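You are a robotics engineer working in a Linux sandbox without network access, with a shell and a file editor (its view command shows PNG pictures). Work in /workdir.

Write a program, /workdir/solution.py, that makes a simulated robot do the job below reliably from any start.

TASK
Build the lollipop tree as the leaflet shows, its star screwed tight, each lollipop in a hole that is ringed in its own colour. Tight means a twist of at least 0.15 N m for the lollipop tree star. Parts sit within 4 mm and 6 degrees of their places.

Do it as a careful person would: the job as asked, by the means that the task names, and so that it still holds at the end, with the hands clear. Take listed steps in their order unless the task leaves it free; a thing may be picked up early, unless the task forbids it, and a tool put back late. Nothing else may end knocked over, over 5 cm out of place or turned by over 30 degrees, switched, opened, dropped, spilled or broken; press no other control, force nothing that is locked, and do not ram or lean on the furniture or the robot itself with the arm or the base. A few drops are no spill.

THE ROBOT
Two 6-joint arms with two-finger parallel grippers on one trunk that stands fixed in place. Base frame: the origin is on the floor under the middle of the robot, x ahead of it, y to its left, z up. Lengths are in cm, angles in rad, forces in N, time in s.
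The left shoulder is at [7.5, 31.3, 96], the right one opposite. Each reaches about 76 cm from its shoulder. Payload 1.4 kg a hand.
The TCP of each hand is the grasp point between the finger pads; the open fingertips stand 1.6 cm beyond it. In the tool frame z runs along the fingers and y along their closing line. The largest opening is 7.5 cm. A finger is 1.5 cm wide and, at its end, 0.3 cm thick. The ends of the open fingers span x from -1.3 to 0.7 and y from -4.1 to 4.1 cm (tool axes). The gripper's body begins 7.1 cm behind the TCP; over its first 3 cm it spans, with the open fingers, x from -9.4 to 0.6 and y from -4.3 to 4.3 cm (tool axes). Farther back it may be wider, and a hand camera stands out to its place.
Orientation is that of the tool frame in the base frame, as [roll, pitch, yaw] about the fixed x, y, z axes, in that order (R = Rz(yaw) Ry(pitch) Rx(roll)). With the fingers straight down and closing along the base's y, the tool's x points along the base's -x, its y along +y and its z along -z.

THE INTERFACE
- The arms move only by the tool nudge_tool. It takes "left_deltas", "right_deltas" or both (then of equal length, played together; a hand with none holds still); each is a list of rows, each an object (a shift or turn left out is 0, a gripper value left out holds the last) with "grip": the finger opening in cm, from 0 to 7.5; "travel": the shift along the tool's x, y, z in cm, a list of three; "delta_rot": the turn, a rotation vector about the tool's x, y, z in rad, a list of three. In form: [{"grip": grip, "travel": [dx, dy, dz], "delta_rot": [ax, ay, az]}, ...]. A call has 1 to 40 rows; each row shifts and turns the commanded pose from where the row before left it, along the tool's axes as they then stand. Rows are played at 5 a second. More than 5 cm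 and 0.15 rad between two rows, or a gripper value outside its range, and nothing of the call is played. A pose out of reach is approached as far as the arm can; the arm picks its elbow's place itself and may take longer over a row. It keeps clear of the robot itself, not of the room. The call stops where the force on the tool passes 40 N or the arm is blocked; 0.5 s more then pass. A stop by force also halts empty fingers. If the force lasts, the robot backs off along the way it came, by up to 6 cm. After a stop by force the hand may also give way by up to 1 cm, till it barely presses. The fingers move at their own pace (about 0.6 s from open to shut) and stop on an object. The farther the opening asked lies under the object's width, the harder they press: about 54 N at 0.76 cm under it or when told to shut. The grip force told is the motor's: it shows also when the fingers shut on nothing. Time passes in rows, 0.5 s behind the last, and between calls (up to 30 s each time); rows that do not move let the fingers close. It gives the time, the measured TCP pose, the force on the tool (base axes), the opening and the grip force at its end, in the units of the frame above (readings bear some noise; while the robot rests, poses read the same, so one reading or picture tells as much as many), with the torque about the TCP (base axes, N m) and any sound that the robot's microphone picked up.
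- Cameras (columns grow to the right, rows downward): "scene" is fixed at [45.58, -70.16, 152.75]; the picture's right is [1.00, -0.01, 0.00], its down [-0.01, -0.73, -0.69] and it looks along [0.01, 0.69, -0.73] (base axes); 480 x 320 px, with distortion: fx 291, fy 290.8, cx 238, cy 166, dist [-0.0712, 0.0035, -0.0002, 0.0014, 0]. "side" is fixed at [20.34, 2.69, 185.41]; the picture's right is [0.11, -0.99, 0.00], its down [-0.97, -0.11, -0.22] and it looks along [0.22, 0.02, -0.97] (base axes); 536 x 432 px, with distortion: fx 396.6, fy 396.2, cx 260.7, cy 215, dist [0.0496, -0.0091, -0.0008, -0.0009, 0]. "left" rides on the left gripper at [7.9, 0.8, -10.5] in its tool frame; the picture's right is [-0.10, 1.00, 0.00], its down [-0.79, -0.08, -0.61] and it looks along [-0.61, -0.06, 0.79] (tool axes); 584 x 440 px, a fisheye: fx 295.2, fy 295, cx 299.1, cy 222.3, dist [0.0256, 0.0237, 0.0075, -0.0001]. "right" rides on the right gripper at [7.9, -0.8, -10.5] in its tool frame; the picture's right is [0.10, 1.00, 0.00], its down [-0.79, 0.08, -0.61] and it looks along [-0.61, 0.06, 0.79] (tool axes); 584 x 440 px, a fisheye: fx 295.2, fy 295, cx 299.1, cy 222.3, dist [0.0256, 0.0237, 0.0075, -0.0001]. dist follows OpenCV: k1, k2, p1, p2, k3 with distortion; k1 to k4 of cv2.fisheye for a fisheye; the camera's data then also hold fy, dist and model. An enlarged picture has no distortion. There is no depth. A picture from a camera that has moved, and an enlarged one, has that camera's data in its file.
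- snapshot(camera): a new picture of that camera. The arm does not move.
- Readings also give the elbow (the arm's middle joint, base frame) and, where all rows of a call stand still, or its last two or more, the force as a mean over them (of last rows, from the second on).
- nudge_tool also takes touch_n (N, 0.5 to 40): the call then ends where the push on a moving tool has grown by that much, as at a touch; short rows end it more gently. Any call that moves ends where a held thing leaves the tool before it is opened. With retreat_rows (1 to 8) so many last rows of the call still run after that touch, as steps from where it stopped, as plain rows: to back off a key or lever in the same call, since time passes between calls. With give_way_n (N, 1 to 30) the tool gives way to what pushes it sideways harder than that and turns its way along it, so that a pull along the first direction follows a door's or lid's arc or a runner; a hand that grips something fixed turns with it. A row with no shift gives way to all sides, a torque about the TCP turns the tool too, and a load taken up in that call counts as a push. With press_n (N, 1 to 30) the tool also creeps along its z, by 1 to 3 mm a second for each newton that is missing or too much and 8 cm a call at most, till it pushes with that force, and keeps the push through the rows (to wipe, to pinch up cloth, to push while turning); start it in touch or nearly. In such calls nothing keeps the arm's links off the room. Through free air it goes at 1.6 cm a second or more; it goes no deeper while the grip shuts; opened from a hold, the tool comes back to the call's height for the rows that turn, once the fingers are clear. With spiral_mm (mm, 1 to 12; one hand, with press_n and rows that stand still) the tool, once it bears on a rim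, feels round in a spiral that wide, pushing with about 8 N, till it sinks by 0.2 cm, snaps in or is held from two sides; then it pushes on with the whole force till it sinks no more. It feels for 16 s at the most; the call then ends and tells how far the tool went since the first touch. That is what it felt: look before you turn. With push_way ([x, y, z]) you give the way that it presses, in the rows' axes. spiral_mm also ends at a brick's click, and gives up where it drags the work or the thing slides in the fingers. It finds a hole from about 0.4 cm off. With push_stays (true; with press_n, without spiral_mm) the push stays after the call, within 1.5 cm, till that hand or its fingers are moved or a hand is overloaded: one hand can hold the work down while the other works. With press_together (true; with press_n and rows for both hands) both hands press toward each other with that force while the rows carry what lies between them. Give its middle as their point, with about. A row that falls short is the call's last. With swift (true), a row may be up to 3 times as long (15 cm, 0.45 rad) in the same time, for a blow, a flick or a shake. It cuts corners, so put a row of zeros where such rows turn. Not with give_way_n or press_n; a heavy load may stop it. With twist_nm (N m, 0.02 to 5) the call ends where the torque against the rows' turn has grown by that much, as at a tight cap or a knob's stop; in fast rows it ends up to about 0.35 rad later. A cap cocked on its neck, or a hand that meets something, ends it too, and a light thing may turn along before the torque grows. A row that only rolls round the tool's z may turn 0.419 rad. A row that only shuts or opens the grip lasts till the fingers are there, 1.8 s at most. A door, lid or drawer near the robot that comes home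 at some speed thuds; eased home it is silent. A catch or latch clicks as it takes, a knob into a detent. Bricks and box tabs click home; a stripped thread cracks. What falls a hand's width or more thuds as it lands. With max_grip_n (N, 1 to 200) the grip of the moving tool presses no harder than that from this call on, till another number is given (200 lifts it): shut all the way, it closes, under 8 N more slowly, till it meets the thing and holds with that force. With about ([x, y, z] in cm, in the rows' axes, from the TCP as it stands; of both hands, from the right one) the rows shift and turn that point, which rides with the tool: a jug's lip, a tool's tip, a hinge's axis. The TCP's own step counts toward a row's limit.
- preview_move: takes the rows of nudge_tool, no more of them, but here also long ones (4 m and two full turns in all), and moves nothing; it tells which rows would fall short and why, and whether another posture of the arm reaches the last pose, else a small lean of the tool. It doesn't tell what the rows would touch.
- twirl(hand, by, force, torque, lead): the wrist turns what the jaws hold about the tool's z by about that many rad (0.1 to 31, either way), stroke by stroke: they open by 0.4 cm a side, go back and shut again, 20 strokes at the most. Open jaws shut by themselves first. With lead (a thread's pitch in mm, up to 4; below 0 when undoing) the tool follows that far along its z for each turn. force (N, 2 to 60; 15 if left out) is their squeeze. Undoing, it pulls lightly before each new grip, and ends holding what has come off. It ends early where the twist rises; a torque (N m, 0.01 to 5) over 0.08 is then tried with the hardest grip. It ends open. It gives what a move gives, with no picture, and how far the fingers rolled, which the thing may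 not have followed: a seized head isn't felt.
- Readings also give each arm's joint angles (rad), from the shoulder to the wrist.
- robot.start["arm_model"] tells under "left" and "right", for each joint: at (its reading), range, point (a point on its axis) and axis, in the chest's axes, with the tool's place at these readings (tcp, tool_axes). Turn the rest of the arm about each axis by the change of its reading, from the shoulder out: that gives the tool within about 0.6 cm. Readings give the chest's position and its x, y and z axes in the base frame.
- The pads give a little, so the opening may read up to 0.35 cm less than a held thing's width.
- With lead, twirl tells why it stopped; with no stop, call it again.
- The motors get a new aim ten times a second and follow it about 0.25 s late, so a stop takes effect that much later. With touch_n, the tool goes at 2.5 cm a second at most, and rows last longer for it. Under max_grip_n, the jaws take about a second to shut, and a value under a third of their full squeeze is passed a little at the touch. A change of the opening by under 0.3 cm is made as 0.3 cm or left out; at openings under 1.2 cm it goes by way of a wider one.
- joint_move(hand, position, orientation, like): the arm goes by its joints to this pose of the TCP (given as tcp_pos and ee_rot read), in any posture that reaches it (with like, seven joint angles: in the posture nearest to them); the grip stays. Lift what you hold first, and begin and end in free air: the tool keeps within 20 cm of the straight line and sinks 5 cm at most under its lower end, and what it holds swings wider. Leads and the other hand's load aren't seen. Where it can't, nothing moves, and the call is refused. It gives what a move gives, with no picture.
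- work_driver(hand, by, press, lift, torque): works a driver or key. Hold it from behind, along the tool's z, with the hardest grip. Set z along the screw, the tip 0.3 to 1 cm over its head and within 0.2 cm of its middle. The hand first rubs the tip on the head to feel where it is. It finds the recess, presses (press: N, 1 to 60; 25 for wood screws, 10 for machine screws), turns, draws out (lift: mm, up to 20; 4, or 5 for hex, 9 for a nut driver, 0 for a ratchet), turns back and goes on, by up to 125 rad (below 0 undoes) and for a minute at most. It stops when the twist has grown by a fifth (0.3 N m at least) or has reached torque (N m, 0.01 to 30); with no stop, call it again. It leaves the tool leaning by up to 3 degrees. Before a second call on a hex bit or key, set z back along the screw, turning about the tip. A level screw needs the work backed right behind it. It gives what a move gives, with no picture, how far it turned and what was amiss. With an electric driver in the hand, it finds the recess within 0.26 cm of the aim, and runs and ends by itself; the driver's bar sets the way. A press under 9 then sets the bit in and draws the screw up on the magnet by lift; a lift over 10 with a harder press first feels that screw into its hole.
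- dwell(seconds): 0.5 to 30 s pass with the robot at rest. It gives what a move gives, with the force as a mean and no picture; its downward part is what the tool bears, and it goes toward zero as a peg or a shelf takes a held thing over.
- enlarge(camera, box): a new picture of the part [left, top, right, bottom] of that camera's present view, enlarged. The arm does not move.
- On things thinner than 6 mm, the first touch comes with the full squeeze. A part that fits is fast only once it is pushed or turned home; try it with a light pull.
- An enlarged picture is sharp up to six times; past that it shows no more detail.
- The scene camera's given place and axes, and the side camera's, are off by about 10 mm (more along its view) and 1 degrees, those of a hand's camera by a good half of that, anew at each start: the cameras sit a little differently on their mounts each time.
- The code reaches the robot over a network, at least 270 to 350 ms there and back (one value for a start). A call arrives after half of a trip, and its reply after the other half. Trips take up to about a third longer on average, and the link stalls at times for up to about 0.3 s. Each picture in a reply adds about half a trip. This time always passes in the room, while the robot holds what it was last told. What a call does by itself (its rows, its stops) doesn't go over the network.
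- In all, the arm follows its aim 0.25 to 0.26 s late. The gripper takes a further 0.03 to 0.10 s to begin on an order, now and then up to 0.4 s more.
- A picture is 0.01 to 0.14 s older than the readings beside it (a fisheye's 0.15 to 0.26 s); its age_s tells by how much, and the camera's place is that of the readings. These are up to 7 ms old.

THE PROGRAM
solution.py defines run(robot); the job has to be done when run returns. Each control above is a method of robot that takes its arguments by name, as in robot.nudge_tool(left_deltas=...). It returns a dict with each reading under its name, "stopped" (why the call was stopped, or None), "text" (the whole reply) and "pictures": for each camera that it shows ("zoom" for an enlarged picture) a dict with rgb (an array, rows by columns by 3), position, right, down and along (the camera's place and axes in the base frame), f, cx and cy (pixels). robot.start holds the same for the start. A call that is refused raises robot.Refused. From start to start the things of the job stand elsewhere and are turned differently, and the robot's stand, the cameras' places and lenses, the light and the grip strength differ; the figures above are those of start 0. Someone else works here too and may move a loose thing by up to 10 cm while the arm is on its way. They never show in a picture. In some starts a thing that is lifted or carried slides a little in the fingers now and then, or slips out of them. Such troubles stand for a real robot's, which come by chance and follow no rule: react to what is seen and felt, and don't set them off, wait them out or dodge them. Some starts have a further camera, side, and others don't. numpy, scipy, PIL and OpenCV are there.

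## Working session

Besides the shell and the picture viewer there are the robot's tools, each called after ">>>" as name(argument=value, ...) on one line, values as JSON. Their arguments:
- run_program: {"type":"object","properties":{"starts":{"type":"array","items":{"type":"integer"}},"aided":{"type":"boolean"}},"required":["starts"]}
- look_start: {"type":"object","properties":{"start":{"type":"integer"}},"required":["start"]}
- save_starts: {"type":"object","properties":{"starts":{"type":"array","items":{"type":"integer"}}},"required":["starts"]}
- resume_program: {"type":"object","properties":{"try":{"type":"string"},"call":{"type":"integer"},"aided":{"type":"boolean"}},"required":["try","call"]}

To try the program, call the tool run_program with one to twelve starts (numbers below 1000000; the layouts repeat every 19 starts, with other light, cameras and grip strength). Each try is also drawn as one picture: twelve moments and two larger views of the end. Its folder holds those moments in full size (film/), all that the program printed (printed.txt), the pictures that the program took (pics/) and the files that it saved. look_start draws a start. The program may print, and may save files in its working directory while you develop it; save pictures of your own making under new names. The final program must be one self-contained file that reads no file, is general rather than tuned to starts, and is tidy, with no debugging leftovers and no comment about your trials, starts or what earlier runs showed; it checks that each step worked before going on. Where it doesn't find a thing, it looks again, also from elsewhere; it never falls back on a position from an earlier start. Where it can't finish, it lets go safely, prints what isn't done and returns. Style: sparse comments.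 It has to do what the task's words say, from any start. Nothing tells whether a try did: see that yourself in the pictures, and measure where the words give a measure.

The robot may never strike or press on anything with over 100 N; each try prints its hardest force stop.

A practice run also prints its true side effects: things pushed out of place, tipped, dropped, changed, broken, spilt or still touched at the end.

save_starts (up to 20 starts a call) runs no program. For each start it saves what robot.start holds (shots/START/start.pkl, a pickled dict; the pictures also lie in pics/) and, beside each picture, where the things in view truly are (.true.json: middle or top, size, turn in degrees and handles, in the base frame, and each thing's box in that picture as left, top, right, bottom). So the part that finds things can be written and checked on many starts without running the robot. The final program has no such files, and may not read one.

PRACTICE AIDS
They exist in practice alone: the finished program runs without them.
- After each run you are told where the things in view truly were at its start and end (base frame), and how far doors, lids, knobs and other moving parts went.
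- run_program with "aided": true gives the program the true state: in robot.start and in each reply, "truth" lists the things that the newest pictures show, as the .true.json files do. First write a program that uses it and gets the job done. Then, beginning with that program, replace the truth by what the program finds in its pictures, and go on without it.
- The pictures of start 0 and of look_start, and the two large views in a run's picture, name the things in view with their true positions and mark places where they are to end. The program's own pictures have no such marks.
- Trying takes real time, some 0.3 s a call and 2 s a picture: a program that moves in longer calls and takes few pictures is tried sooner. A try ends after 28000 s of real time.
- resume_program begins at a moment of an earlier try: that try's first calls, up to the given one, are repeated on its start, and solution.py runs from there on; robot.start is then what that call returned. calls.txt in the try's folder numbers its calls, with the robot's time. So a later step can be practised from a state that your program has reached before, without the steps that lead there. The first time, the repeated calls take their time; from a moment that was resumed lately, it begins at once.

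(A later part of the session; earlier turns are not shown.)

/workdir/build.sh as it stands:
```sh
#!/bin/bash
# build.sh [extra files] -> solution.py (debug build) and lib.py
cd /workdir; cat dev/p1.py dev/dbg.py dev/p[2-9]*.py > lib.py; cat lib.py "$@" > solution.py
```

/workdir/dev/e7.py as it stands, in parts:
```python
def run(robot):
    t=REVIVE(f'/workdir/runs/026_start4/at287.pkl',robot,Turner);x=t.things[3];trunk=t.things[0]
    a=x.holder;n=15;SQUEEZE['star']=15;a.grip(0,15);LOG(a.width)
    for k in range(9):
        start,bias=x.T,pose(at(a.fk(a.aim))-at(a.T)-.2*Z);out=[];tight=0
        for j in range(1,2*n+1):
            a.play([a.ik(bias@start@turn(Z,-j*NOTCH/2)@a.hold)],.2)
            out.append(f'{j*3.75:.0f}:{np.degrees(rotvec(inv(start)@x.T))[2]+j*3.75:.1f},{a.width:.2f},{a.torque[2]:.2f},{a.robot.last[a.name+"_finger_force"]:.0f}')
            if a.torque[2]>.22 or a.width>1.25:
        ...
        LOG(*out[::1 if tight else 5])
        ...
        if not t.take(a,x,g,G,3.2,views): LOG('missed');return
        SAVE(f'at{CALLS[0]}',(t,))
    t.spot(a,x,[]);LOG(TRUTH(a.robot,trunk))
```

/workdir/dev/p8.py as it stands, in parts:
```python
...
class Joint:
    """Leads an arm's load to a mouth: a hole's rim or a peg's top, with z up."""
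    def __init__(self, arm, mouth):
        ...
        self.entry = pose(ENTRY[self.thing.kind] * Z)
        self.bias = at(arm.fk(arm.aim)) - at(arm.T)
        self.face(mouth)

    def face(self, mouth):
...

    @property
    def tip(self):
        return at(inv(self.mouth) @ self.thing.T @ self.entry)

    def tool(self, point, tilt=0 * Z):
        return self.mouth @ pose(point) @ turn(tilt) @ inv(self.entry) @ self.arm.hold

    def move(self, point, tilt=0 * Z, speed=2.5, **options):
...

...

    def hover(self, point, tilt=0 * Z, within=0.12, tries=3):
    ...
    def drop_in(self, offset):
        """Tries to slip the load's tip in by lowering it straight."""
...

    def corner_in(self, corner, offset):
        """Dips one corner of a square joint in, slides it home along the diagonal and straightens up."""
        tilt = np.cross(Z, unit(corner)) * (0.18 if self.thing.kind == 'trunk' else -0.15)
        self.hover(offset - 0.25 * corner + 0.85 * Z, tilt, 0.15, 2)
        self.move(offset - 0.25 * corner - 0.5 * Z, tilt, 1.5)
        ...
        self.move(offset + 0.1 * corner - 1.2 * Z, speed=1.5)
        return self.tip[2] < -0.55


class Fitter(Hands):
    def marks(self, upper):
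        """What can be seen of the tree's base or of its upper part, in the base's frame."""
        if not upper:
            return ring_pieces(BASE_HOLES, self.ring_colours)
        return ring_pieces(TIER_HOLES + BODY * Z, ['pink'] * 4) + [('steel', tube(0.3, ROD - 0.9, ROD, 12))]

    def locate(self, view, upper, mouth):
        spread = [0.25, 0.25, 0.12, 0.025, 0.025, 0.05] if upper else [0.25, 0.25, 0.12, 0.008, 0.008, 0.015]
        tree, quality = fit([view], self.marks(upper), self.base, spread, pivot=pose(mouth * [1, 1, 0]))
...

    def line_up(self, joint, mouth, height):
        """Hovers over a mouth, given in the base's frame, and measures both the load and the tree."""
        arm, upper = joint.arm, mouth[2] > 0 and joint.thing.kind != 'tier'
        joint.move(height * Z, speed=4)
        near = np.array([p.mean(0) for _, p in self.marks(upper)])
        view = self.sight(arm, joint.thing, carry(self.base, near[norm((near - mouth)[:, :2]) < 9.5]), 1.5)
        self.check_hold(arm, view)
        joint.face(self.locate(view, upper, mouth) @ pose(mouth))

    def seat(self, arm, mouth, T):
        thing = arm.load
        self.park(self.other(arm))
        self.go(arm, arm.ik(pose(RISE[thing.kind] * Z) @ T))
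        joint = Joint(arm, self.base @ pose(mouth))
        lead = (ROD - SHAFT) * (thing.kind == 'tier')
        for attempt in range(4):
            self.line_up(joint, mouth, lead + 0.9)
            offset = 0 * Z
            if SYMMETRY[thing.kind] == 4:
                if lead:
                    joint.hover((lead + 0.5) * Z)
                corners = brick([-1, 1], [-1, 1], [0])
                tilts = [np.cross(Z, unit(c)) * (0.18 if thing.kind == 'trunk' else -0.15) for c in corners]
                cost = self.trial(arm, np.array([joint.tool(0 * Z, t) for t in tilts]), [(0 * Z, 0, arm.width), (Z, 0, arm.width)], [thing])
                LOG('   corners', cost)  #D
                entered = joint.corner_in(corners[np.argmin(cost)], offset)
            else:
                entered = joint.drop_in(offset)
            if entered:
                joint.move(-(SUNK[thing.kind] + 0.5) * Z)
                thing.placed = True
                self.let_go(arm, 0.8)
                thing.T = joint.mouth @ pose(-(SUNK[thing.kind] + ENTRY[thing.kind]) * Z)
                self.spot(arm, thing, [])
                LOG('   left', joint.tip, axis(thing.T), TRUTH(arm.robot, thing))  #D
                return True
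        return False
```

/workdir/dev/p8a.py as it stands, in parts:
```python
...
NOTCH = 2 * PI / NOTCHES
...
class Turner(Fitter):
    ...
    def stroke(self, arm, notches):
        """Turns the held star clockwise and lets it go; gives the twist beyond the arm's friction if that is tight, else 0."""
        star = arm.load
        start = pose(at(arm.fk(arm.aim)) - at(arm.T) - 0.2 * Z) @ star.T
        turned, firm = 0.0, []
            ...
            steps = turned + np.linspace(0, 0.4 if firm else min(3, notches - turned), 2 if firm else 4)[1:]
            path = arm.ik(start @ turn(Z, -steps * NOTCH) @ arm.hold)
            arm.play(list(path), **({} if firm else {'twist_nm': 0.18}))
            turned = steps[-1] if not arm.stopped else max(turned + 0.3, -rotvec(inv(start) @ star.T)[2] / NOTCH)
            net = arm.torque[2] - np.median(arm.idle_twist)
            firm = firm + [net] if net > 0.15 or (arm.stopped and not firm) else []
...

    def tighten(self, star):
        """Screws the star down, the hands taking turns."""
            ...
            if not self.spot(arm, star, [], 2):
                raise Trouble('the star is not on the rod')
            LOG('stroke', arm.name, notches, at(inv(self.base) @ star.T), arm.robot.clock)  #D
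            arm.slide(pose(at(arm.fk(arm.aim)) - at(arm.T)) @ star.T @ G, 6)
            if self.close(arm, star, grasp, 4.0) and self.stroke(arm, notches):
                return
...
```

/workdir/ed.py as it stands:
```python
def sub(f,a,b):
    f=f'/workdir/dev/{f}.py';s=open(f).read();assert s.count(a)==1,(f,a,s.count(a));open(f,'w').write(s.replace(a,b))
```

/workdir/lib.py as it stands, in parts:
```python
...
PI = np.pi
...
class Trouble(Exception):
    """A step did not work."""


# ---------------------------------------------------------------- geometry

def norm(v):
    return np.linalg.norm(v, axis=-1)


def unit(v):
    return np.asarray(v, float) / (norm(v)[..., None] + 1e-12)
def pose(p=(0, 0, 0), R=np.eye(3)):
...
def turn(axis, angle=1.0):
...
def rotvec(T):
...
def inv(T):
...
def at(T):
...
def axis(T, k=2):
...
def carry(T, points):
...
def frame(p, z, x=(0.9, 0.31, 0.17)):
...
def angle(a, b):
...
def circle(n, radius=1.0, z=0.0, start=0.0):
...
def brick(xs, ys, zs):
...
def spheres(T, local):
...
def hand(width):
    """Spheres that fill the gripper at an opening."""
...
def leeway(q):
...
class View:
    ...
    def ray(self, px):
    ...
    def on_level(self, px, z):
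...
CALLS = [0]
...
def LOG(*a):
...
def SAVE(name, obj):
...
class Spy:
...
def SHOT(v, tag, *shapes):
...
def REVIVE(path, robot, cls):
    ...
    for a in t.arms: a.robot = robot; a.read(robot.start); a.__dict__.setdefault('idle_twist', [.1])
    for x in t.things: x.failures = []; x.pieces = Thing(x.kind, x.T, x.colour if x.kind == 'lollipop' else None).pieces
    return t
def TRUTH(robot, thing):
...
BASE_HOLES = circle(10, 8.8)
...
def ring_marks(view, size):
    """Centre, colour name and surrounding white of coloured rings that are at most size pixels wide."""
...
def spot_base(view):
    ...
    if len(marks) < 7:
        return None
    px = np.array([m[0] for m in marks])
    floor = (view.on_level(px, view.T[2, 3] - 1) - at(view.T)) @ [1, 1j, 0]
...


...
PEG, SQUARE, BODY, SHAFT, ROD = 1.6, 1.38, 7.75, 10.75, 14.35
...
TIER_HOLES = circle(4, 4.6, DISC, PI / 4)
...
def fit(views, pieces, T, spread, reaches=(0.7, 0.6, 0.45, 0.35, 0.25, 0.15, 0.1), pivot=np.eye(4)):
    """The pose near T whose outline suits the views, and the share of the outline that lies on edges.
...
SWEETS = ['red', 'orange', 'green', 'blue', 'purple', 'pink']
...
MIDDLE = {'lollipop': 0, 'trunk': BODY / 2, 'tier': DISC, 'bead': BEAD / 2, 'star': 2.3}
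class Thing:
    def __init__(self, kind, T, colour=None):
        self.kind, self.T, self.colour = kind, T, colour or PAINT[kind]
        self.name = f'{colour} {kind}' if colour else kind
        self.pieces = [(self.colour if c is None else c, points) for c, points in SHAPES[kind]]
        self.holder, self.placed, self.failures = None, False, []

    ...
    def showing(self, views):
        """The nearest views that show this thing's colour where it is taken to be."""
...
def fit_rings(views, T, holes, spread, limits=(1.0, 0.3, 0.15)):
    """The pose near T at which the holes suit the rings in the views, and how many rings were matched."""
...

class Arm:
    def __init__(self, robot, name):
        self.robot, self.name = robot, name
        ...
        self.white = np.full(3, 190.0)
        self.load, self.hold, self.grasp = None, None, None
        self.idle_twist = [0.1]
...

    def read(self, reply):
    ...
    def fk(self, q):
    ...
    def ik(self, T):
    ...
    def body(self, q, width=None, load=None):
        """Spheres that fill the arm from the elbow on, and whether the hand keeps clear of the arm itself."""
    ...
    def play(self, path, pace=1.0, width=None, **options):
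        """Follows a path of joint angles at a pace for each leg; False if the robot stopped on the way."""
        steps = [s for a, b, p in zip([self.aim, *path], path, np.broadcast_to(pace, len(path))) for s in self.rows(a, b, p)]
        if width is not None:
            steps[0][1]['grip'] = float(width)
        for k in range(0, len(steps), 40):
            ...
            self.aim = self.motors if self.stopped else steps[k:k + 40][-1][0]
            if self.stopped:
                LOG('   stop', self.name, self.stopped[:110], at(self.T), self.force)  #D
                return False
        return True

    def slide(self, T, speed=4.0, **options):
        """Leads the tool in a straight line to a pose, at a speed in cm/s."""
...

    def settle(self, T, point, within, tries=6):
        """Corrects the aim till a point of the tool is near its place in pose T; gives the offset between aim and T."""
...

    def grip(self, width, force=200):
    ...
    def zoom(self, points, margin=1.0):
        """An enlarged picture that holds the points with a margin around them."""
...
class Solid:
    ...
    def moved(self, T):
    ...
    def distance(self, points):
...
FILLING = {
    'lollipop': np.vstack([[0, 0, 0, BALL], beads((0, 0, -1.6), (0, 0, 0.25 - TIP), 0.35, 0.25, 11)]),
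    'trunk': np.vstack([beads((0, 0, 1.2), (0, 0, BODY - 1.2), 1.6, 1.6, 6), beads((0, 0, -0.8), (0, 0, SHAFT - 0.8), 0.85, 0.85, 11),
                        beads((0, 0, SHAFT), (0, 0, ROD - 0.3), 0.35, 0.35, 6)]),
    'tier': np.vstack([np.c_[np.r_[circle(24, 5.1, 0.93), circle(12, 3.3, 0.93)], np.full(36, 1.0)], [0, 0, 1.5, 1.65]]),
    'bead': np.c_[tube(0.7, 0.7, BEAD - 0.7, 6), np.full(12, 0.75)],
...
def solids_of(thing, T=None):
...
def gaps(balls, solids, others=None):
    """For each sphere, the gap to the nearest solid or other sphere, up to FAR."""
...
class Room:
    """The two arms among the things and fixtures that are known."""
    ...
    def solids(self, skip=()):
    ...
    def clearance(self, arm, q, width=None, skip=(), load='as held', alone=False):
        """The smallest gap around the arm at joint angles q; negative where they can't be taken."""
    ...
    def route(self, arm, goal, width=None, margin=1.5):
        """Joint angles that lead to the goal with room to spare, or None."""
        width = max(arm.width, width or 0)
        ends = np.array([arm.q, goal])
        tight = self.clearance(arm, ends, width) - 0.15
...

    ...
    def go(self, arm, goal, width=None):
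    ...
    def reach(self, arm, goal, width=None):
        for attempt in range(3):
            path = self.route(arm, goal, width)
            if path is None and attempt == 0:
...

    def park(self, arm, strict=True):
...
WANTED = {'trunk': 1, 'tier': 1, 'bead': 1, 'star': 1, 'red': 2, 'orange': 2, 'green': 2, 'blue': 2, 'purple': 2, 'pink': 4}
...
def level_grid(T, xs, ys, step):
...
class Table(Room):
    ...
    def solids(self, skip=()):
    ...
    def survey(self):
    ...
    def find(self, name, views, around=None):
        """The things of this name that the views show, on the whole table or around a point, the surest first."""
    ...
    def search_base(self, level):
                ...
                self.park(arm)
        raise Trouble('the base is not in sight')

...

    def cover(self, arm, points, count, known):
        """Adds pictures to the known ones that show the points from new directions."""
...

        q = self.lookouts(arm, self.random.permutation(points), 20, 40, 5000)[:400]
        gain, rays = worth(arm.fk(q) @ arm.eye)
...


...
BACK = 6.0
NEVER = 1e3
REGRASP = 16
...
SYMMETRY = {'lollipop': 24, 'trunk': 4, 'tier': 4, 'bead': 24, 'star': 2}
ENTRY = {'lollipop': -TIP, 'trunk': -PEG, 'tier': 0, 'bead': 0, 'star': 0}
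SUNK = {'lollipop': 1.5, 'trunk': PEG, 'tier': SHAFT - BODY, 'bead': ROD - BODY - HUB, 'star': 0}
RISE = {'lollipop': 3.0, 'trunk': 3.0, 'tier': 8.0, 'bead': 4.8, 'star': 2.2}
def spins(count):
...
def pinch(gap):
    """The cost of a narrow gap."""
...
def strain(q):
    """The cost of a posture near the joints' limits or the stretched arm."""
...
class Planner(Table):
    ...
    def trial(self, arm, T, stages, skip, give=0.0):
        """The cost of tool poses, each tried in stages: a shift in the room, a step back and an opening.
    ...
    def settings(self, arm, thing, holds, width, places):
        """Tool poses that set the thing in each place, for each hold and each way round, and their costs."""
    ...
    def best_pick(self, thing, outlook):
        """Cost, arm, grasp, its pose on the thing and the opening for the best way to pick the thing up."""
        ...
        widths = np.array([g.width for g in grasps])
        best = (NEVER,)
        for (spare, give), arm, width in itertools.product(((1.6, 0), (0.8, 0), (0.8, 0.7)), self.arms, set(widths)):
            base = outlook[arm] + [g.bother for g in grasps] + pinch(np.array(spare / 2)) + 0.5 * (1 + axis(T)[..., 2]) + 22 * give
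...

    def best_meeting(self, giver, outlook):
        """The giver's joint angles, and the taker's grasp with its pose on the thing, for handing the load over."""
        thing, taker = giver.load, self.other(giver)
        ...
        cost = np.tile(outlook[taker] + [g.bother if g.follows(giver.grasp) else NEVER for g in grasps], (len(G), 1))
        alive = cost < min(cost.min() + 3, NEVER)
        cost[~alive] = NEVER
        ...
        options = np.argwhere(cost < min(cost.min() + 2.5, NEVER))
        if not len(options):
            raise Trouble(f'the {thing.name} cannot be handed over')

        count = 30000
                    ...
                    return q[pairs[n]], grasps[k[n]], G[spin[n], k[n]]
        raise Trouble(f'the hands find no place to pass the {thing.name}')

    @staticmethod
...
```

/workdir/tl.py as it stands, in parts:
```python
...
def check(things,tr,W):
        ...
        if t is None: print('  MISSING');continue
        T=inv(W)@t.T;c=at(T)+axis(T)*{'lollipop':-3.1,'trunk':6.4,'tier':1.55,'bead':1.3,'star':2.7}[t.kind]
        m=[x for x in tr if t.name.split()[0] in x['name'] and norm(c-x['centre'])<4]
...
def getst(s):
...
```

```bash
cd /workdir; cat > dev/p7.py <<'E'


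# ---------------------------------------------------------------- handling

SQUEEZE = {'lollipop': 35, 'trunk': 200, 'tier': 200, 'bead': 35, 'star': 35}
LEAN = {'lollipop': [1.43], 'trunk': [PI / 2], 'tier': [0], 'bead': [0, PI], 'star': [0, 1.79]}


def best_of(views, pieces, guesses, spread, pivot):
    return max((fit(views, pieces, T, spread, pivot=pivot) for T in guesses), key=lambda result: result[1])


class Hands(Planner):
    def sight(self, arm, thing, more=np.zeros((0, 3)), margin=2.2):
        view = arm.zoom(np.r_[carry(thing.T, FILLING[thing.kind][:, :3]), more], margin)
        other = self.other(arm)
        view.others = other.body(other.q)[0]
        return view

    def spot(self, arm, thing, views, doubt=1.0, pieces=None):
        """Corrects a thing's pose from a new picture, which joins the views; False if it isn't there."""
        views.append(self.sight(arm, thing))
        pieces, pivot = pieces or thing.pieces, pose(MIDDLE[thing.kind] * Z)
        spread = doubt * np.array([0.25, 0.25, 0.25, 0.06, 0.06, 0.1 if SYMMETRY[thing.kind] < 5 else 1e-3])
        rolls = [0, 0.5, -0.5] if thing.kind == 'trunk' and len(views) == 1 else [0]
        T, quality = best_of(views, pieces, thing.T @ turn(Z, rolls), spread, pivot)
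        if quality < 0.45:
            del views[:-1]
            shifts = carry(frame(0 * Z, thing.middle - at(views[0].T)), circle(7, 0.8))
            T, quality = best_of(views, pieces, [T, *pose(shifts) @ thing.T], spread, pivot)
        LOG('   spot', thing.name, at(T) - at(thing.T), np.degrees(rotvec(T @ inv(thing.T))), 'q', quality); SHOT(views[-1], 'spot', (pieces, T))  #D
        if quality > 0.35:
            thing.T = T
        return quality > 0.35

    def check_hold(self, arm, view=None):
        """Measures how the load sits in the hand."""
        thing = arm.load
        view = view or self.sight(arm, thing)
        expected, pivot = view.tool @ inv(arm.hold), arm.hold @ pose(arm.grasp.point)
        spread = [0.2, 0.1, 0.2, 0.08, 0.15, 0.08]
        T, quality = best_of([view], thing.pieces, [expected], spread, pivot)
        if quality < 0.45:
            view = self.sight(arm, thing, margin=4.5)
            swung = expected @ pivot @ turn(Y, [0.25, -0.25, 0.5, -0.5, 0.8, -0.8]) @ inv(pivot)
            slid = pose(0.8 * np.array([Z, -Z, axis(T), -axis(T)])) @ expected
            other, better = best_of([view], thing.pieces, [*swung, *slid], spread, pivot)
            if better > quality + 0.08:
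                T, quality = other, better
        LOG('   hold', thing.name, at(inv(view.tool) @ T), axis(inv(view.tool) @ T), 'moved', at(inv(view.tool) @ T) - at(inv(arm.hold)), np.degrees(angle(axis(T), axis(expected))), 'q', quality); SHOT(view, 'hold', (thing.pieces, T))  #D
        if quality < 0.25:
            raise Lost(thing)
        arm.hold = inv(T) @ view.tool
        thing.T = arm.T @ inv(arm.hold)

    def take(self, arm, thing, grasp, G, opening, views):
        """Closes the hand, which stands back from the grasp, on the thing."""
        near = G @ pose(-2.5 * Z)
        roomy = self.clearance(arm, arm.ik(thing.T @ near), 4, [thing]) > 0.4
        arm.slide(arm.bias @ thing.T @ near, 6, width=max(opening, 4 * roomy))
        if not self.spot(arm, thing, views, 0.5):
            return False
        bias = arm.settle(thing.T @ near, grasp.point, 0.15, 3)
        arm.grip(opening)
        arm.slide(bias @ thing.T @ G, 3)
        arm.settle(thing.T @ G, grasp.point, 0.12, 2)
        LOG('   take', arm.name, grasp.zone, 'off', at(inv(thing.T @ G) @ arm.T), np.degrees(rotvec(inv(thing.T @ G) @ arm.T)))  #D
        return self.close(arm, thing, grasp, G, opening)

    def close(self, arm, thing, grasp, G, opening):
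        hold = G @ pose(at(inv(thing.T @ G) @ arm.T) * [1, 0, 1])
        width = arm.grip(0, SQUEEZE[thing.kind])
        LOG('   width', width, grasp.width, arm.robot.last[arm.name + '_finger_force'])  #D
        if not max(grasp.width - 0.45, EMPTY) < width < grasp.width + 0.35:
            arm.grip(max(opening, width + 0.4))
            arm.back_off(BACK)
            return False
        if thing.holder:
            thing.holder.load = None
        thing.holder, arm.load, arm.grasp, arm.hold, arm.held_width = arm, thing, grasp, hold, width
        return True

    def let_go(self, arm, spare, back=5.0):
        if arm.load:
            arm.load.holder, arm.load = None, None
        arm.grip(max(arm.width + spare, 1.3))
        arm.back_off(back)

    def pick(self, thing, outlook):
        for _ in range(4):
            cost, arm, grasp, G, opening = self.best_pick(thing, outlook)
            if cost >= NEVER:
                raise Trouble(f'the {thing.name} is out of reach')
            LOG('pick', thing.name, cost, arm.name, grasp.zone, at(thing.T), 'axis in tool', axis(inv(G)), opening, arm.robot.clock)  #D
            self.park(self.other(arm))
            planned, views = thing.T @ G, []
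            if not self.reach(arm, arm.ik(planned @ pose(-BACK * Z)), 5.0):
                thing.failures.append(planned)
                continue
            if not self.spot(arm, thing, views):
                thing.failures.append(planned)
                raise Lost(thing)
            change = inv(planned) @ thing.T @ G
            if norm(at(change)) < 0.5 and norm(rotvec(change)) < 0.1:
                thing.failures.append(planned)
                if self.take(arm, thing, grasp, G, opening, views):
                    arm.slide(pose(4 * Z) @ arm.fk(arm.aim), 4)
                    return self.check_hold(arm)
        raise Trouble(f'the {thing.name} was missed')

    def hand_over(self, giver, q, grasp, G):
        thing, taker = giver.load, self.other(giver)
        LOG('hand over', thing.name, 'to', taker.name, grasp.zone, 'axis in tool', axis(inv(G)), at(giver.fk(q)), giver.robot.clock)  #D
        self.park(taker)
        self.go(giver, q)
        self.check_hold(giver)
        self.go(taker, taker.ik(thing.T @ G @ pose(-BACK * Z)), 5.0)
        views = []
        if not (self.spot(taker, thing, views) and self.take(taker, thing, grasp, G, grasp.width + 1.6, views)):
            raise Trouble(f'the {thing.name} was not passed on')
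        self.let_go(giver, 1.2)
        self.check_hold(taker)
        self.park(giver)

    def set_aside(self, arm, outlook=None):
        """Lays the load on a free part of the mat, if an outlook is given where it is best taken up again."""
        thing, count = arm.load, 8000
        corner, filling = np.r_[self.mat_size - 4.5, 0], FILLING[thing.kind]
        rolls = self.random.choice(spins(SYMMETRY[thing.kind]), count)
        P = turn(Z, self.random.uniform(-PI, PI, count)) @ turn(X, self.random.choice(LEAN[thing.kind], count)) @ rolls
        lowest = (carry(P, filling[:, :3])[..., 2] - filling[:, 3]).min(1)
        P = self.mat @ pose(self.random.uniform(-corner, corner, (count, 3)) + (0.15 - lowest)[:, None] * Z) @ P
        P = P[(strain(arm.ik(P @ arm.hold)) < 2) & (axis(P @ arm.hold)[:, 2] < -0.2)]
        balls = spheres(P, filling)
        room = np.minimum(gaps(balls, [s for s in self.solids() if s not in self.fixtures[:2]]).min(1),
                          (self.mat_size - np.abs(carry(inv(self.mat), balls[..., :3])[..., :2])).min((1, 2)) - 1)
        stages = [(0 * Z, back, arm.width + 1) for back in (0, 2.5, 5)] + [(4 * Z, 0, arm.width)]
        cost = self.trial(arm, P @ arm.hold, stages, [thing], 0.3) + pinch(room / 3) + 0.02 * norm(at(P) - at(thing.T))
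        best = np.argsort(cost)[:min(8, (cost < NEVER).sum())]
        for k in best if outlook else ():
            cost[k] += min(self.best_pick(Thing(thing.kind, P[k]), outlook)[0], 50)
        self.park(self.other(arm))
        for k in sorted(best, key=cost.__getitem__):
            LOG('set aside', thing.name, at(P[k]), axis(P[k]), cost[k])  #D
            if self.reach(arm, arm.ik(pose(4 * Z) @ P[k] @ arm.hold)):
                arm.slide(arm.bias @ P[k] @ arm.hold, 3)
                thing.failures = []
                return self.let_go(arm, 1.0)
        raise Trouble(f'there is no room for the {thing.name}')

    def best_setting(self, arm, place):
        """Cost and tool pose for setting the load in its place as it is held."""
        T, cost = (a[0, :, 0] for a in self.settings(arm, arm.load, [arm.hold], arm.width, [place]))
        cost = cost + 0.1 * np.nan_to_num(np.abs(arm.ik(T) - arm.q).max(-1))
        return cost.min(), T[np.argmin(cost)]

    def bring(self, thing, place, outlook):
        """Gets the thing into a hand that can set it in its place; gives the tool's pose there."""
        least = min(cost.min() for cost in outlook.values())
        for step in range(7):
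            if not thing.holder:
                self.pick(thing, outlook)
            arm = thing.holder
            cost, T = self.best_setting(arm, place)
            LOG('setting', cost, arm.grasp.finish, 'least', least)  #D
            if 1.5 * cost + arm.grasp.finish < least + 7 + 2 * step:
                return T
            meeting = self.best_meeting(arm, outlook, least + REGRASP)
            if meeting:
                self.hand_over(arm, *meeting)
            else:
                self.set_aside(arm, outlook)
        raise Trouble(f'the {thing.name} cannot be turned the right way')
E
python - <<'E'
from ed import sub
sub('p1','''    """A step did not work."""
''','''    """A step did not work."""


class Lost(Trouble):
    """A thing is not where it was taken to be."""

    def __init__(self, thing):
        super().__init__(f'the {thing.name} got lost')
        self.thing = thing
''')
sub('p3',"class Arm:\n","EMPTY = 0.1\n\n\nclass Arm:\n")
sub('p3',"self.load, self.hold, self.grasp = None, None, None","self.load, self.hold, self.grasp, self.held_width = None, None, None, 0")
sub('p3',"""    @property
    def eye(self):""","""    @property
    def bias(self):
        \"\"\"The shift from where the tool is to where it is told to be.\"\"\"
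        return pose(at(self.fk(self.aim)) - at(self.T))

    @property
    def eye(self):""")
sub('p3',"""        if width is not None:
            steps""","""        if width is not None and not self.load:
            steps""")
sub('p3',"""            if self.stopped:
                LOG('   stop', self.name, self.stopped[:110], at(self.T), self.force)  #D
                return False
""","""            LOG('   stop', self.name, self.stopped[:140], at(self.T), self.force, self.width) if self.stopped else 0  #D
            if self.load and self.width < 0.55 * self.held_width:
                self.held_width = self.width
                raise Lost(self.load)
            if self.stopped:
                return False
""")
sub('p3',"""    def settle(self, T, point""","""    def back_off(self, distance):
        \"\"\"Draws the hand back along its fingers as far as the arm allows.\"\"\"
        path = self.ik(self.fk(self.aim) @ pose(-np.linspace(1, distance, int(distance))[:, None] * Z))
        path = list(itertools.takewhile(lambda q: leeway(q) > -0.02, path))
        if path:
            self.play(path)

    def settle(self, T, point""")
sub('p4',"        width = max(arm.width, width or 0)\n","        width = arm.width if arm.load else max(arm.width, width or 0)\n")
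sub('p4',"        for attempt in range(3):\n            path = self.route","        for attempt in range(3 * (leeway(goal) > 0)):\n            path = self.route")
sub('p6',"        best = (NEVER,)\n","        best = (NEVER, None, None, None, None)\n")
sub('p6',"def best_meeting(self, giver, outlook):","def best_meeting(self, giver, outlook, limit):")
sub('p6',"for handing the load over.\"\"\"","for handing the load over; or None.\"\"\"")
sub('p6',"alive = cost < min(cost.min() + 3, NEVER)","alive = cost < min(cost.min() + 4, limit)")
sub('p6',"""        if not len(options):
            raise Trouble(f'the {thing.name} cannot be handed over')
""","""        if cost.min() > limit:
            return None
""")
sub('p6',"        raise Trouble(f'the hands find no place to pass the {thing.name}')\n","        return None\n")
sub('p8',"self.bias = at(arm.fk(arm.aim)) - at(arm.T)","self.bias = at(arm.bias)")
sub('p8a',"start = pose(at(arm.fk(arm.aim)) - at(arm.T) - 0.2 * Z) @ star.T","start = pose(-0.2 * Z) @ arm.bias @ star.T")
sub('p8a',"arm.slide(pose(at(arm.fk(arm.aim)) - at(arm.T)) @ star.T @ G, 6)","arm.slide(arm.bias @ star.T @ G, 6)")
sub('p8a',"self.close(arm, star, grasp, 4.0)","self.close(arm, star, grasp, G, 4.0)")
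sub('p8a',"raise Trouble('the star is not on the rod')","raise Lost(star)")
sub('p8a',"""            path = arm.ik(start @ turn(Z, -steps * NOTCH) @ arm.hold)
""","""            path = arm.ik(start @ turn(Z, -steps * NOTCH) @ arm.hold)
            if leeway(path).min() < 0:
                break
""")
sub('p5',"def cover(self, arm, points, count, known):","def cover(self, arm, points, count, known, near=20):")
sub('p5',"self.random.permutation(points), 20, 40, 5000)","self.random.permutation(points), near, 40, 5000)")
sub('p2c',"        self.name = f'{colour} {kind}' if colour else kind\n","        self.name, self.label = f'{colour} {kind}' if colour else kind, colour or kind\n")
sub('dbg',"x.failures = []; ","x.failures = []; x.label = x.colour if x.kind == 'lollipop' else x.kind; ")
s=open('dev/p8.py').read()
s=s[:s.index("    def locate(self")]+'''    def line_up(self, joint, mouth, height):
        """Hovers over a mouth, given in the base's frame, and measures both the load and the tree."""
        arm, upper = joint.arm, mouth[2] > 0 and joint.thing.kind != 'tier'
        joint.move(height * Z, speed=4)
        marks = self.marks(upper)
        near = np.array([points.mean(0) for _, points in marks])
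        view = self.sight(arm, joint.thing, carry(self.base, near[norm((near - mouth)[:, :2]) < 9.5]), 1.5)
        before = arm.hold
        self.check_hold(arm, view)
        if norm(rotvec(inv(before) @ arm.hold)) > 0.2:
            raise Trouble(f'the {joint.thing.name} has turned in the hand')
        spread = [0.25, 0.25, 0.12, 0.025, 0.025, 0.05] if upper else [0.25, 0.25, 0.12, 0.008, 0.008, 0.015]
        tree, quality = fit([view], marks, self.base, spread, pivot=pose(mouth * [1, 1, 0]))
        LOG('   tree', carry(tree, [mouth])[0] - carry(self.base, [mouth])[0], np.degrees(rotvec(tree @ inv(self.base))), 'q', quality); SHOT(view, 'tree', (marks, tree), (arm.load.pieces, arm.load.T))  #D
        if quality < 0.2:
            raise Shifted('the tree is not where it was')
        joint.face(tree @ pose(mouth))

    def enter(self, joint, mouth, offset):
        """Tries once to push the load home."""
        arm, kind = joint.arm, joint.thing.kind
        lead = (ROD - SHAFT) * (kind == 'tier')
        self.line_up(joint, mouth, lead + 0.9)
        if SYMMETRY[kind] == 4:
            if lead:
                joint.hover((lead + 0.5) * Z)
            corners = brick([-1, 1], [-1, 1], [0])
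            tools = np.array([joint.tool(0 * Z, joint.dip(corner)) for corner in corners])
            cost = self.trial(arm, tools, [(0 * Z, 0, arm.width), (Z, 0, arm.width)], [joint.thing])
            entered = joint.corner_in(corners[np.argmin(cost + self.random.uniform(0, 0.5, 4))], offset)
        else:
            entered = joint.drop_in(offset)
        return entered and (kind == 'star' or joint.push_home())

    def seat(self, arm, mouth, T):
        """Joins the load, still held, to the tree; T is the tool's pose when it is home."""
        thing = arm.load
        self.park(self.other(arm))
        self.go(arm, arm.ik(pose(RISE[thing.kind] * Z) @ T))
        joint = Joint(arm, self.base @ pose(mouth))
        try:
            for offset in [0 * Z, 0 * Z, *self.random.permutation(circle(3, 0.2, start=self.random.uniform(0, PI)))]:
                if self.enter(joint, mouth, offset):
                    return joint
            raise Trouble(f'the {thing.name} does not go in')
        except Trouble:
            arm.slide(pose(max(RISE[thing.kind] - SUNK[thing.kind] - joint.tip[2], 0.5) * Z) @ arm.fk(arm.aim))
            raise

    def leave(self, joint):
        """Lets go of a part that is home and sees that it stays there."""
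        arm, thing = joint.arm, joint.thing
        self.let_go(arm, 0.8)
        thing.T = home = joint.mouth @ pose(-(SUNK[thing.kind] + ENTRY[thing.kind]) * Z)
        seen = self.spot(arm, thing, [], pieces=thing.pieces[:2] if thing.kind == 'lollipop' else None)
        off = thing.middle - carry(home, [MIDDLE[thing.kind] * Z])[0]
        LOG('   left', off, axis(thing.T), TRUTH(arm.robot, thing), arm.robot.clock)  #D
        if not seen or norm(off) > 1.3:
            raise Lost(thing)
'''
s=s.replace('''    def corner_in(self, corner, offset):''','''    def dip(self, corner):
        return np.cross(Z, unit(corner)) * (0.18 if self.thing.kind == 'trunk' else -0.15)

    def corner_in(self, corner, offset):''').replace("        tilt = np.cross(Z, unit(corner)) * (0.18 if self.thing.kind == 'trunk' else -0.15)\n","        tilt = self.dip(corner)\n")
s=s.replace('''        return self.tip[2] < -0.55
''','''        return self.tip[2] < -0.55

    def push_home(self):
        """Pushes the load down, rocking it if it sticks."""
        depth = SUNK[self.thing.kind]
        for tilt in [0 * Z, *circle(4, 0.035), 0 * Z]:
            tip = self.move(-(depth + 0.9) * Z, tilt)
            if tip[2] < 0.4 - depth:
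                self.move([*tip[:2], tip[2] - 0.2])
                return True
        return False
''')
open('dev/p8.py','w').write(s)
sub('p1','''        self.thing = thing
''','''        self.thing = thing


class Shifted(Trouble):
    """The tree has moved."""
''')
E
cat > dev/p9.py <<'E'


# ---------------------------------------------------------------- the job

class Slot:
    """A place on the tree: what belongs there, its mouth in the base's frame, and the thing that fills it."""

    def __init__(self, label, mouth):
        self.label, self.mouth, self.thing = label, mouth, None
        self.kind = 'lollipop' if label in SWEETS else label
        self.home = pose(mouth - (SUNK[self.kind] + ENTRY[self.kind]) * Z)


class Job(Turner):
    def __init__(self, robot):
        super().__init__(robot)
        self.refused, self.slots, self.last_seen = robot.Refused, [], {}

    def build(self):
        self.survey()
        self.assemble()

    def assemble(self):
        core = [Slot('trunk', 0 * Z), Slot('tier', SHAFT * Z), Slot('bead', ROD * Z), Slot('star', ROD * Z)]
        lower = sorted(map(Slot, self.ring_colours, BASE_HOLES), key=lambda slot: -slot.mouth[0])
        upper = sorted([Slot('pink', hole + BODY * Z) for hole in TIER_HOLES], key=lambda slot: -slot.mouth[0])
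        self.slots = core + lower + upper
        for slot in core:
            if not any(self.fill(slot) for _ in range(2)):
                return
        self.refind_base()
        for _ in range(2):
            for group in lower, upper:
                for limit in 18, NEVER, NEVER:
                    for slot in group:
                        self.fill(slot, limit)
            self.inspect(lower + upper)
            if all(slot.thing for slot in self.slots):
                return

    def fill(self, slot, limit=NEVER):
        """Fills a slot, unless picking a thing for it costs more than the limit."""
        thing = None
        for _ in range(0 if slot.thing else 5):
            try:
                place = self.base @ slot.home
                if not (thing and thing.holder):
                    loose = self.loose(slot.label)
                    outlook = self.outlook(loose[0], [place]) if loose else None
                    costs = [self.best_pick(t, outlook)[0] for t in loose]
                    if min(costs, default=NEVER) >= limit:
                        break
                    thing = loose[np.argmin(costs)]
                self.mount(thing, slot, self.bring(thing, place, outlook))
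                break
            except (Trouble, self.refused) as trouble:
                self.recover(trouble)
        self.empty_hands()
        LOG('FILLED' if slot.thing else 'OPEN', slot.label, slot.mouth, self.arms[0].robot.clock); SAVE(f'at{CALLS[0]}', (self,))  #D
        return bool(slot.thing)

    def mount(self, thing, slot, T):
        arm = thing.holder
        joint = self.seat(arm, slot.mouth, T)
        if thing.kind == 'star':
            self.screw(arm)
        else:
            self.leave(joint)
            thing.T = self.base @ slot.home
        slot.thing, thing.placed = thing, True

    def recover(self, trouble):
        LOG('TROUBLE', repr(trouble))  #D
        try:
            if isinstance(trouble, Lost):
                self.forget(trouble.thing)
            elif isinstance(trouble, Shifted):
                self.refind_base()
        except (Trouble, self.refused) as further:
            LOG('FURTHER', repr(further))  #D
            pass

    def forget(self, thing):
        arm = thing.holder
        if arm and arm.width > EMPTY:
            self.set_aside(arm)
        elif arm:
            arm.load, thing.holder = None, None
        self.last_seen[thing.label] = thing.middle, thing.failures
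        self.things.remove(thing)

    def empty_hands(self):
        for arm in self.arms:
            for _ in range(3):
                try:
                    if arm.load:
                        self.set_aside(arm)
                except (Trouble, self.refused) as trouble:
                    self.recover(trouble)

    def loose(self, label):
        """The things with this label that are still to be placed; missing ones are looked for."""
        known = lambda: [t for t in self.things if t.label == label]
        middle, failures = self.last_seen.pop(label, (None, []))
        areas = [(pose([*middle[:2], self.floor + 2]), 10, 4)] if middle is not None else []
        sides = sorted((-1, 1), key=lambda side: -side * (middle[1] if areas else 1))
        areas += [(self.mat @ pose([3, 24 * side, 2]), 22, 8) for side in sides]
        views = []
        for centre, half, count in areas:
            if len(known()) >= WANTED[label]:
                break
            arm = self.arms[int(centre[1, 3] < self.base[1, 3])]
            self.park(self.other(arm))
            self.cover(arm, level_grid(centre, (-min(half, 18), min(half, 18) + 1), (-half, half + 1), 2.5).reshape(-1, 3), count, views)
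            for thing in self.find(label, list(views)):
                LOG('   found', thing.name, at(thing.T), axis(thing.T))  #D
                if len(known()) < WANTED[label] and all(norm(thing.middle - t.middle) > 2 for t in known()) and not self.on_tree(thing):
                    thing.failures = failures
                    self.things.append(thing)
        return [t for t in known() if not t.placed]

    def on_tree(self, thing):
        return any(solid.distance(thing.middle) < 0.6 for t in self.things if t.placed for solid in solids_of(t))

    def refind_base(self):
        """Finds the base anew from its rings; what is on it moves along."""
        views = []
        for arm in self.arms:
            self.park(self.other(arm))
            self.cover(arm, carry(self.base, BASE_HOLES), 2, views, 32)
        marks = [(view.on_level(px, self.base[2, 3]), hole) for view in views for px, hue, _ in ring_marks(view, 31) if view.ray(px)[2] < -0.4
                 for hole, colour in zip(BASE_HOLES, self.ring_colours) if hue[colour] < min(hue.values()) + 0.1]
        if len(marks) < 12:
            raise Trouble('the base is not in sight')
        points, holes = map(np.array, zip(*marks))
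        turns = pose(R=self.base[:3, :3]) @ turn(Z, np.arange(-1.55, 1.55, 0.03))
        middles = points - carry(turns, holes)
        votes = np.array([np.maximum(0.8 - cdist(m, m), 0).sum(1) for m in middles])
        k, n = np.unravel_index(votes.argmax(), votes.shape)
        base, count = fit_rings(views, pose(middles[k, n]) @ turns[k], BASE_HOLES, [1, 1, 0.05, 0.002, 0.002, 0.1], (1.0, 0.6, 0.4))
        LOG('   base', at(inv(self.base) @ base), np.degrees(rotvec(inv(self.base) @ base)), count)  #D
        if count < 6:
            raise Trouble('the base is not in sight')
        for thing in self.things:
            if thing.placed:
                thing.T = base @ inv(self.base) @ thing.T
        self.base = base

    def inspect(self, slots):
        """Looks the lollipops over and opens the slots of those that are gone."""
        views, filled = [], [slot for slot in slots if slot.thing]
        for arm in self.arms * 2:
            unseen = [at(slot.thing.T) for slot in filled if len(slot.thing.showing(views)) < 2]
            if unseen:
                self.park(self.other(arm))
                self.cover(arm, np.array(unseen), 2, views)
        for slot in filled:
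            if len(slot.thing.showing(views)) < 2:
                LOG('GONE', slot.label, slot.mouth)  #D
                self.forget(slot.thing)
                slot.thing = None

    def withdraw(self):
        self.empty_hands()
        for arm in self.arms * 2:
            try:
                self.park(arm, strict=False)
            except (Trouble, self.refused):
                pass
        missing = [slot.label for slot in self.slots if not slot.thing]
        print('Not done:', ', '.join(missing) or 'the whole tree') if missing or not self.slots else print('The lollipop tree is built.')
E
cat >> dev/p8a.py <<'E'

    def screw(self, arm):
        """Starts the star, which the arm holds on the rod, on its thread and screws it tight."""
        star = arm.load
        T = star.T @ turn(Z, -np.arange(1, 13) * NOTCH) @ arm.hold
        self.stroke(arm, np.cumprod(self.trial(arm, T, [(0 * Z, 0, arm.width + 1.8), (0 * Z, 5, arm.width + 1.8)], [star]) < 4).sum())
        self.tighten(star)
E
cat > dev/e8.py <<'E'
def run(robot):
    t=REVIVE(f'/workdir/st/{SET(robot)}.pkl',robot,Job);t.refused,t.slots,t.last_seen=robot.Refused,[],{}
    t.stand=Room(robot).stand
    try: t.assemble()
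    finally: t.withdraw()
def SET(robot): return int(os.getcwd().split('start')[-1])%19
E
cat > dev/e9.py <<'E'


def run(robot):
    robot = Spy(robot)  #D
    job = Job(robot)
    try:
        job.build()
    except (Trouble, robot.Refused) as trouble:
        print('Stopped:', trouble)
    job.withdraw()
E
./build.sh dev/e9.py; python -c "
exec(open('tl.py').read())
t,tr=getst(4);print(len(t.things))"
```

```text
18
```

```bash
cd /workdir; cat build.sh; wc -l dev/*; df -h . | tail -1; du -sh runs
```

```text
#!/bin/bash
# build.sh [extra files] -> solution.py (debug build) and lib.py
cd /workdir; cat dev/p1.py dev/dbg.py dev/p[2-9]*.py > lib.py; cat lib.py "$@" > solution.py
    58 dev/dbg.py
    33 dev/e1.py
    34 dev/e2.py
     2 dev/e3.py
    18 dev/e4.py
    13 dev/e5.py
    23 dev/e6.py
    21 dev/e7.py
     6 dev/e8.py
    10 dev/e9.py
   244 dev/p1.py
   112 dev/p2.py
    51 dev/p2a.py
   111 dev/p2b.py
   293 dev/p2c.py
   151 dev/p3.py
   191 dev/p4.py
   204 dev/p5.py
   216 dev/p6.py
   173 dev/p7.py
   139 dev/p8.py
    65 dev/p8a.py
   171 dev/p9.py
    87 dev/x0.py
   103 dev/x1.py
  2529 total
/dev/vda        252G  5.2G   77G   7% /
2.6G	runs
```

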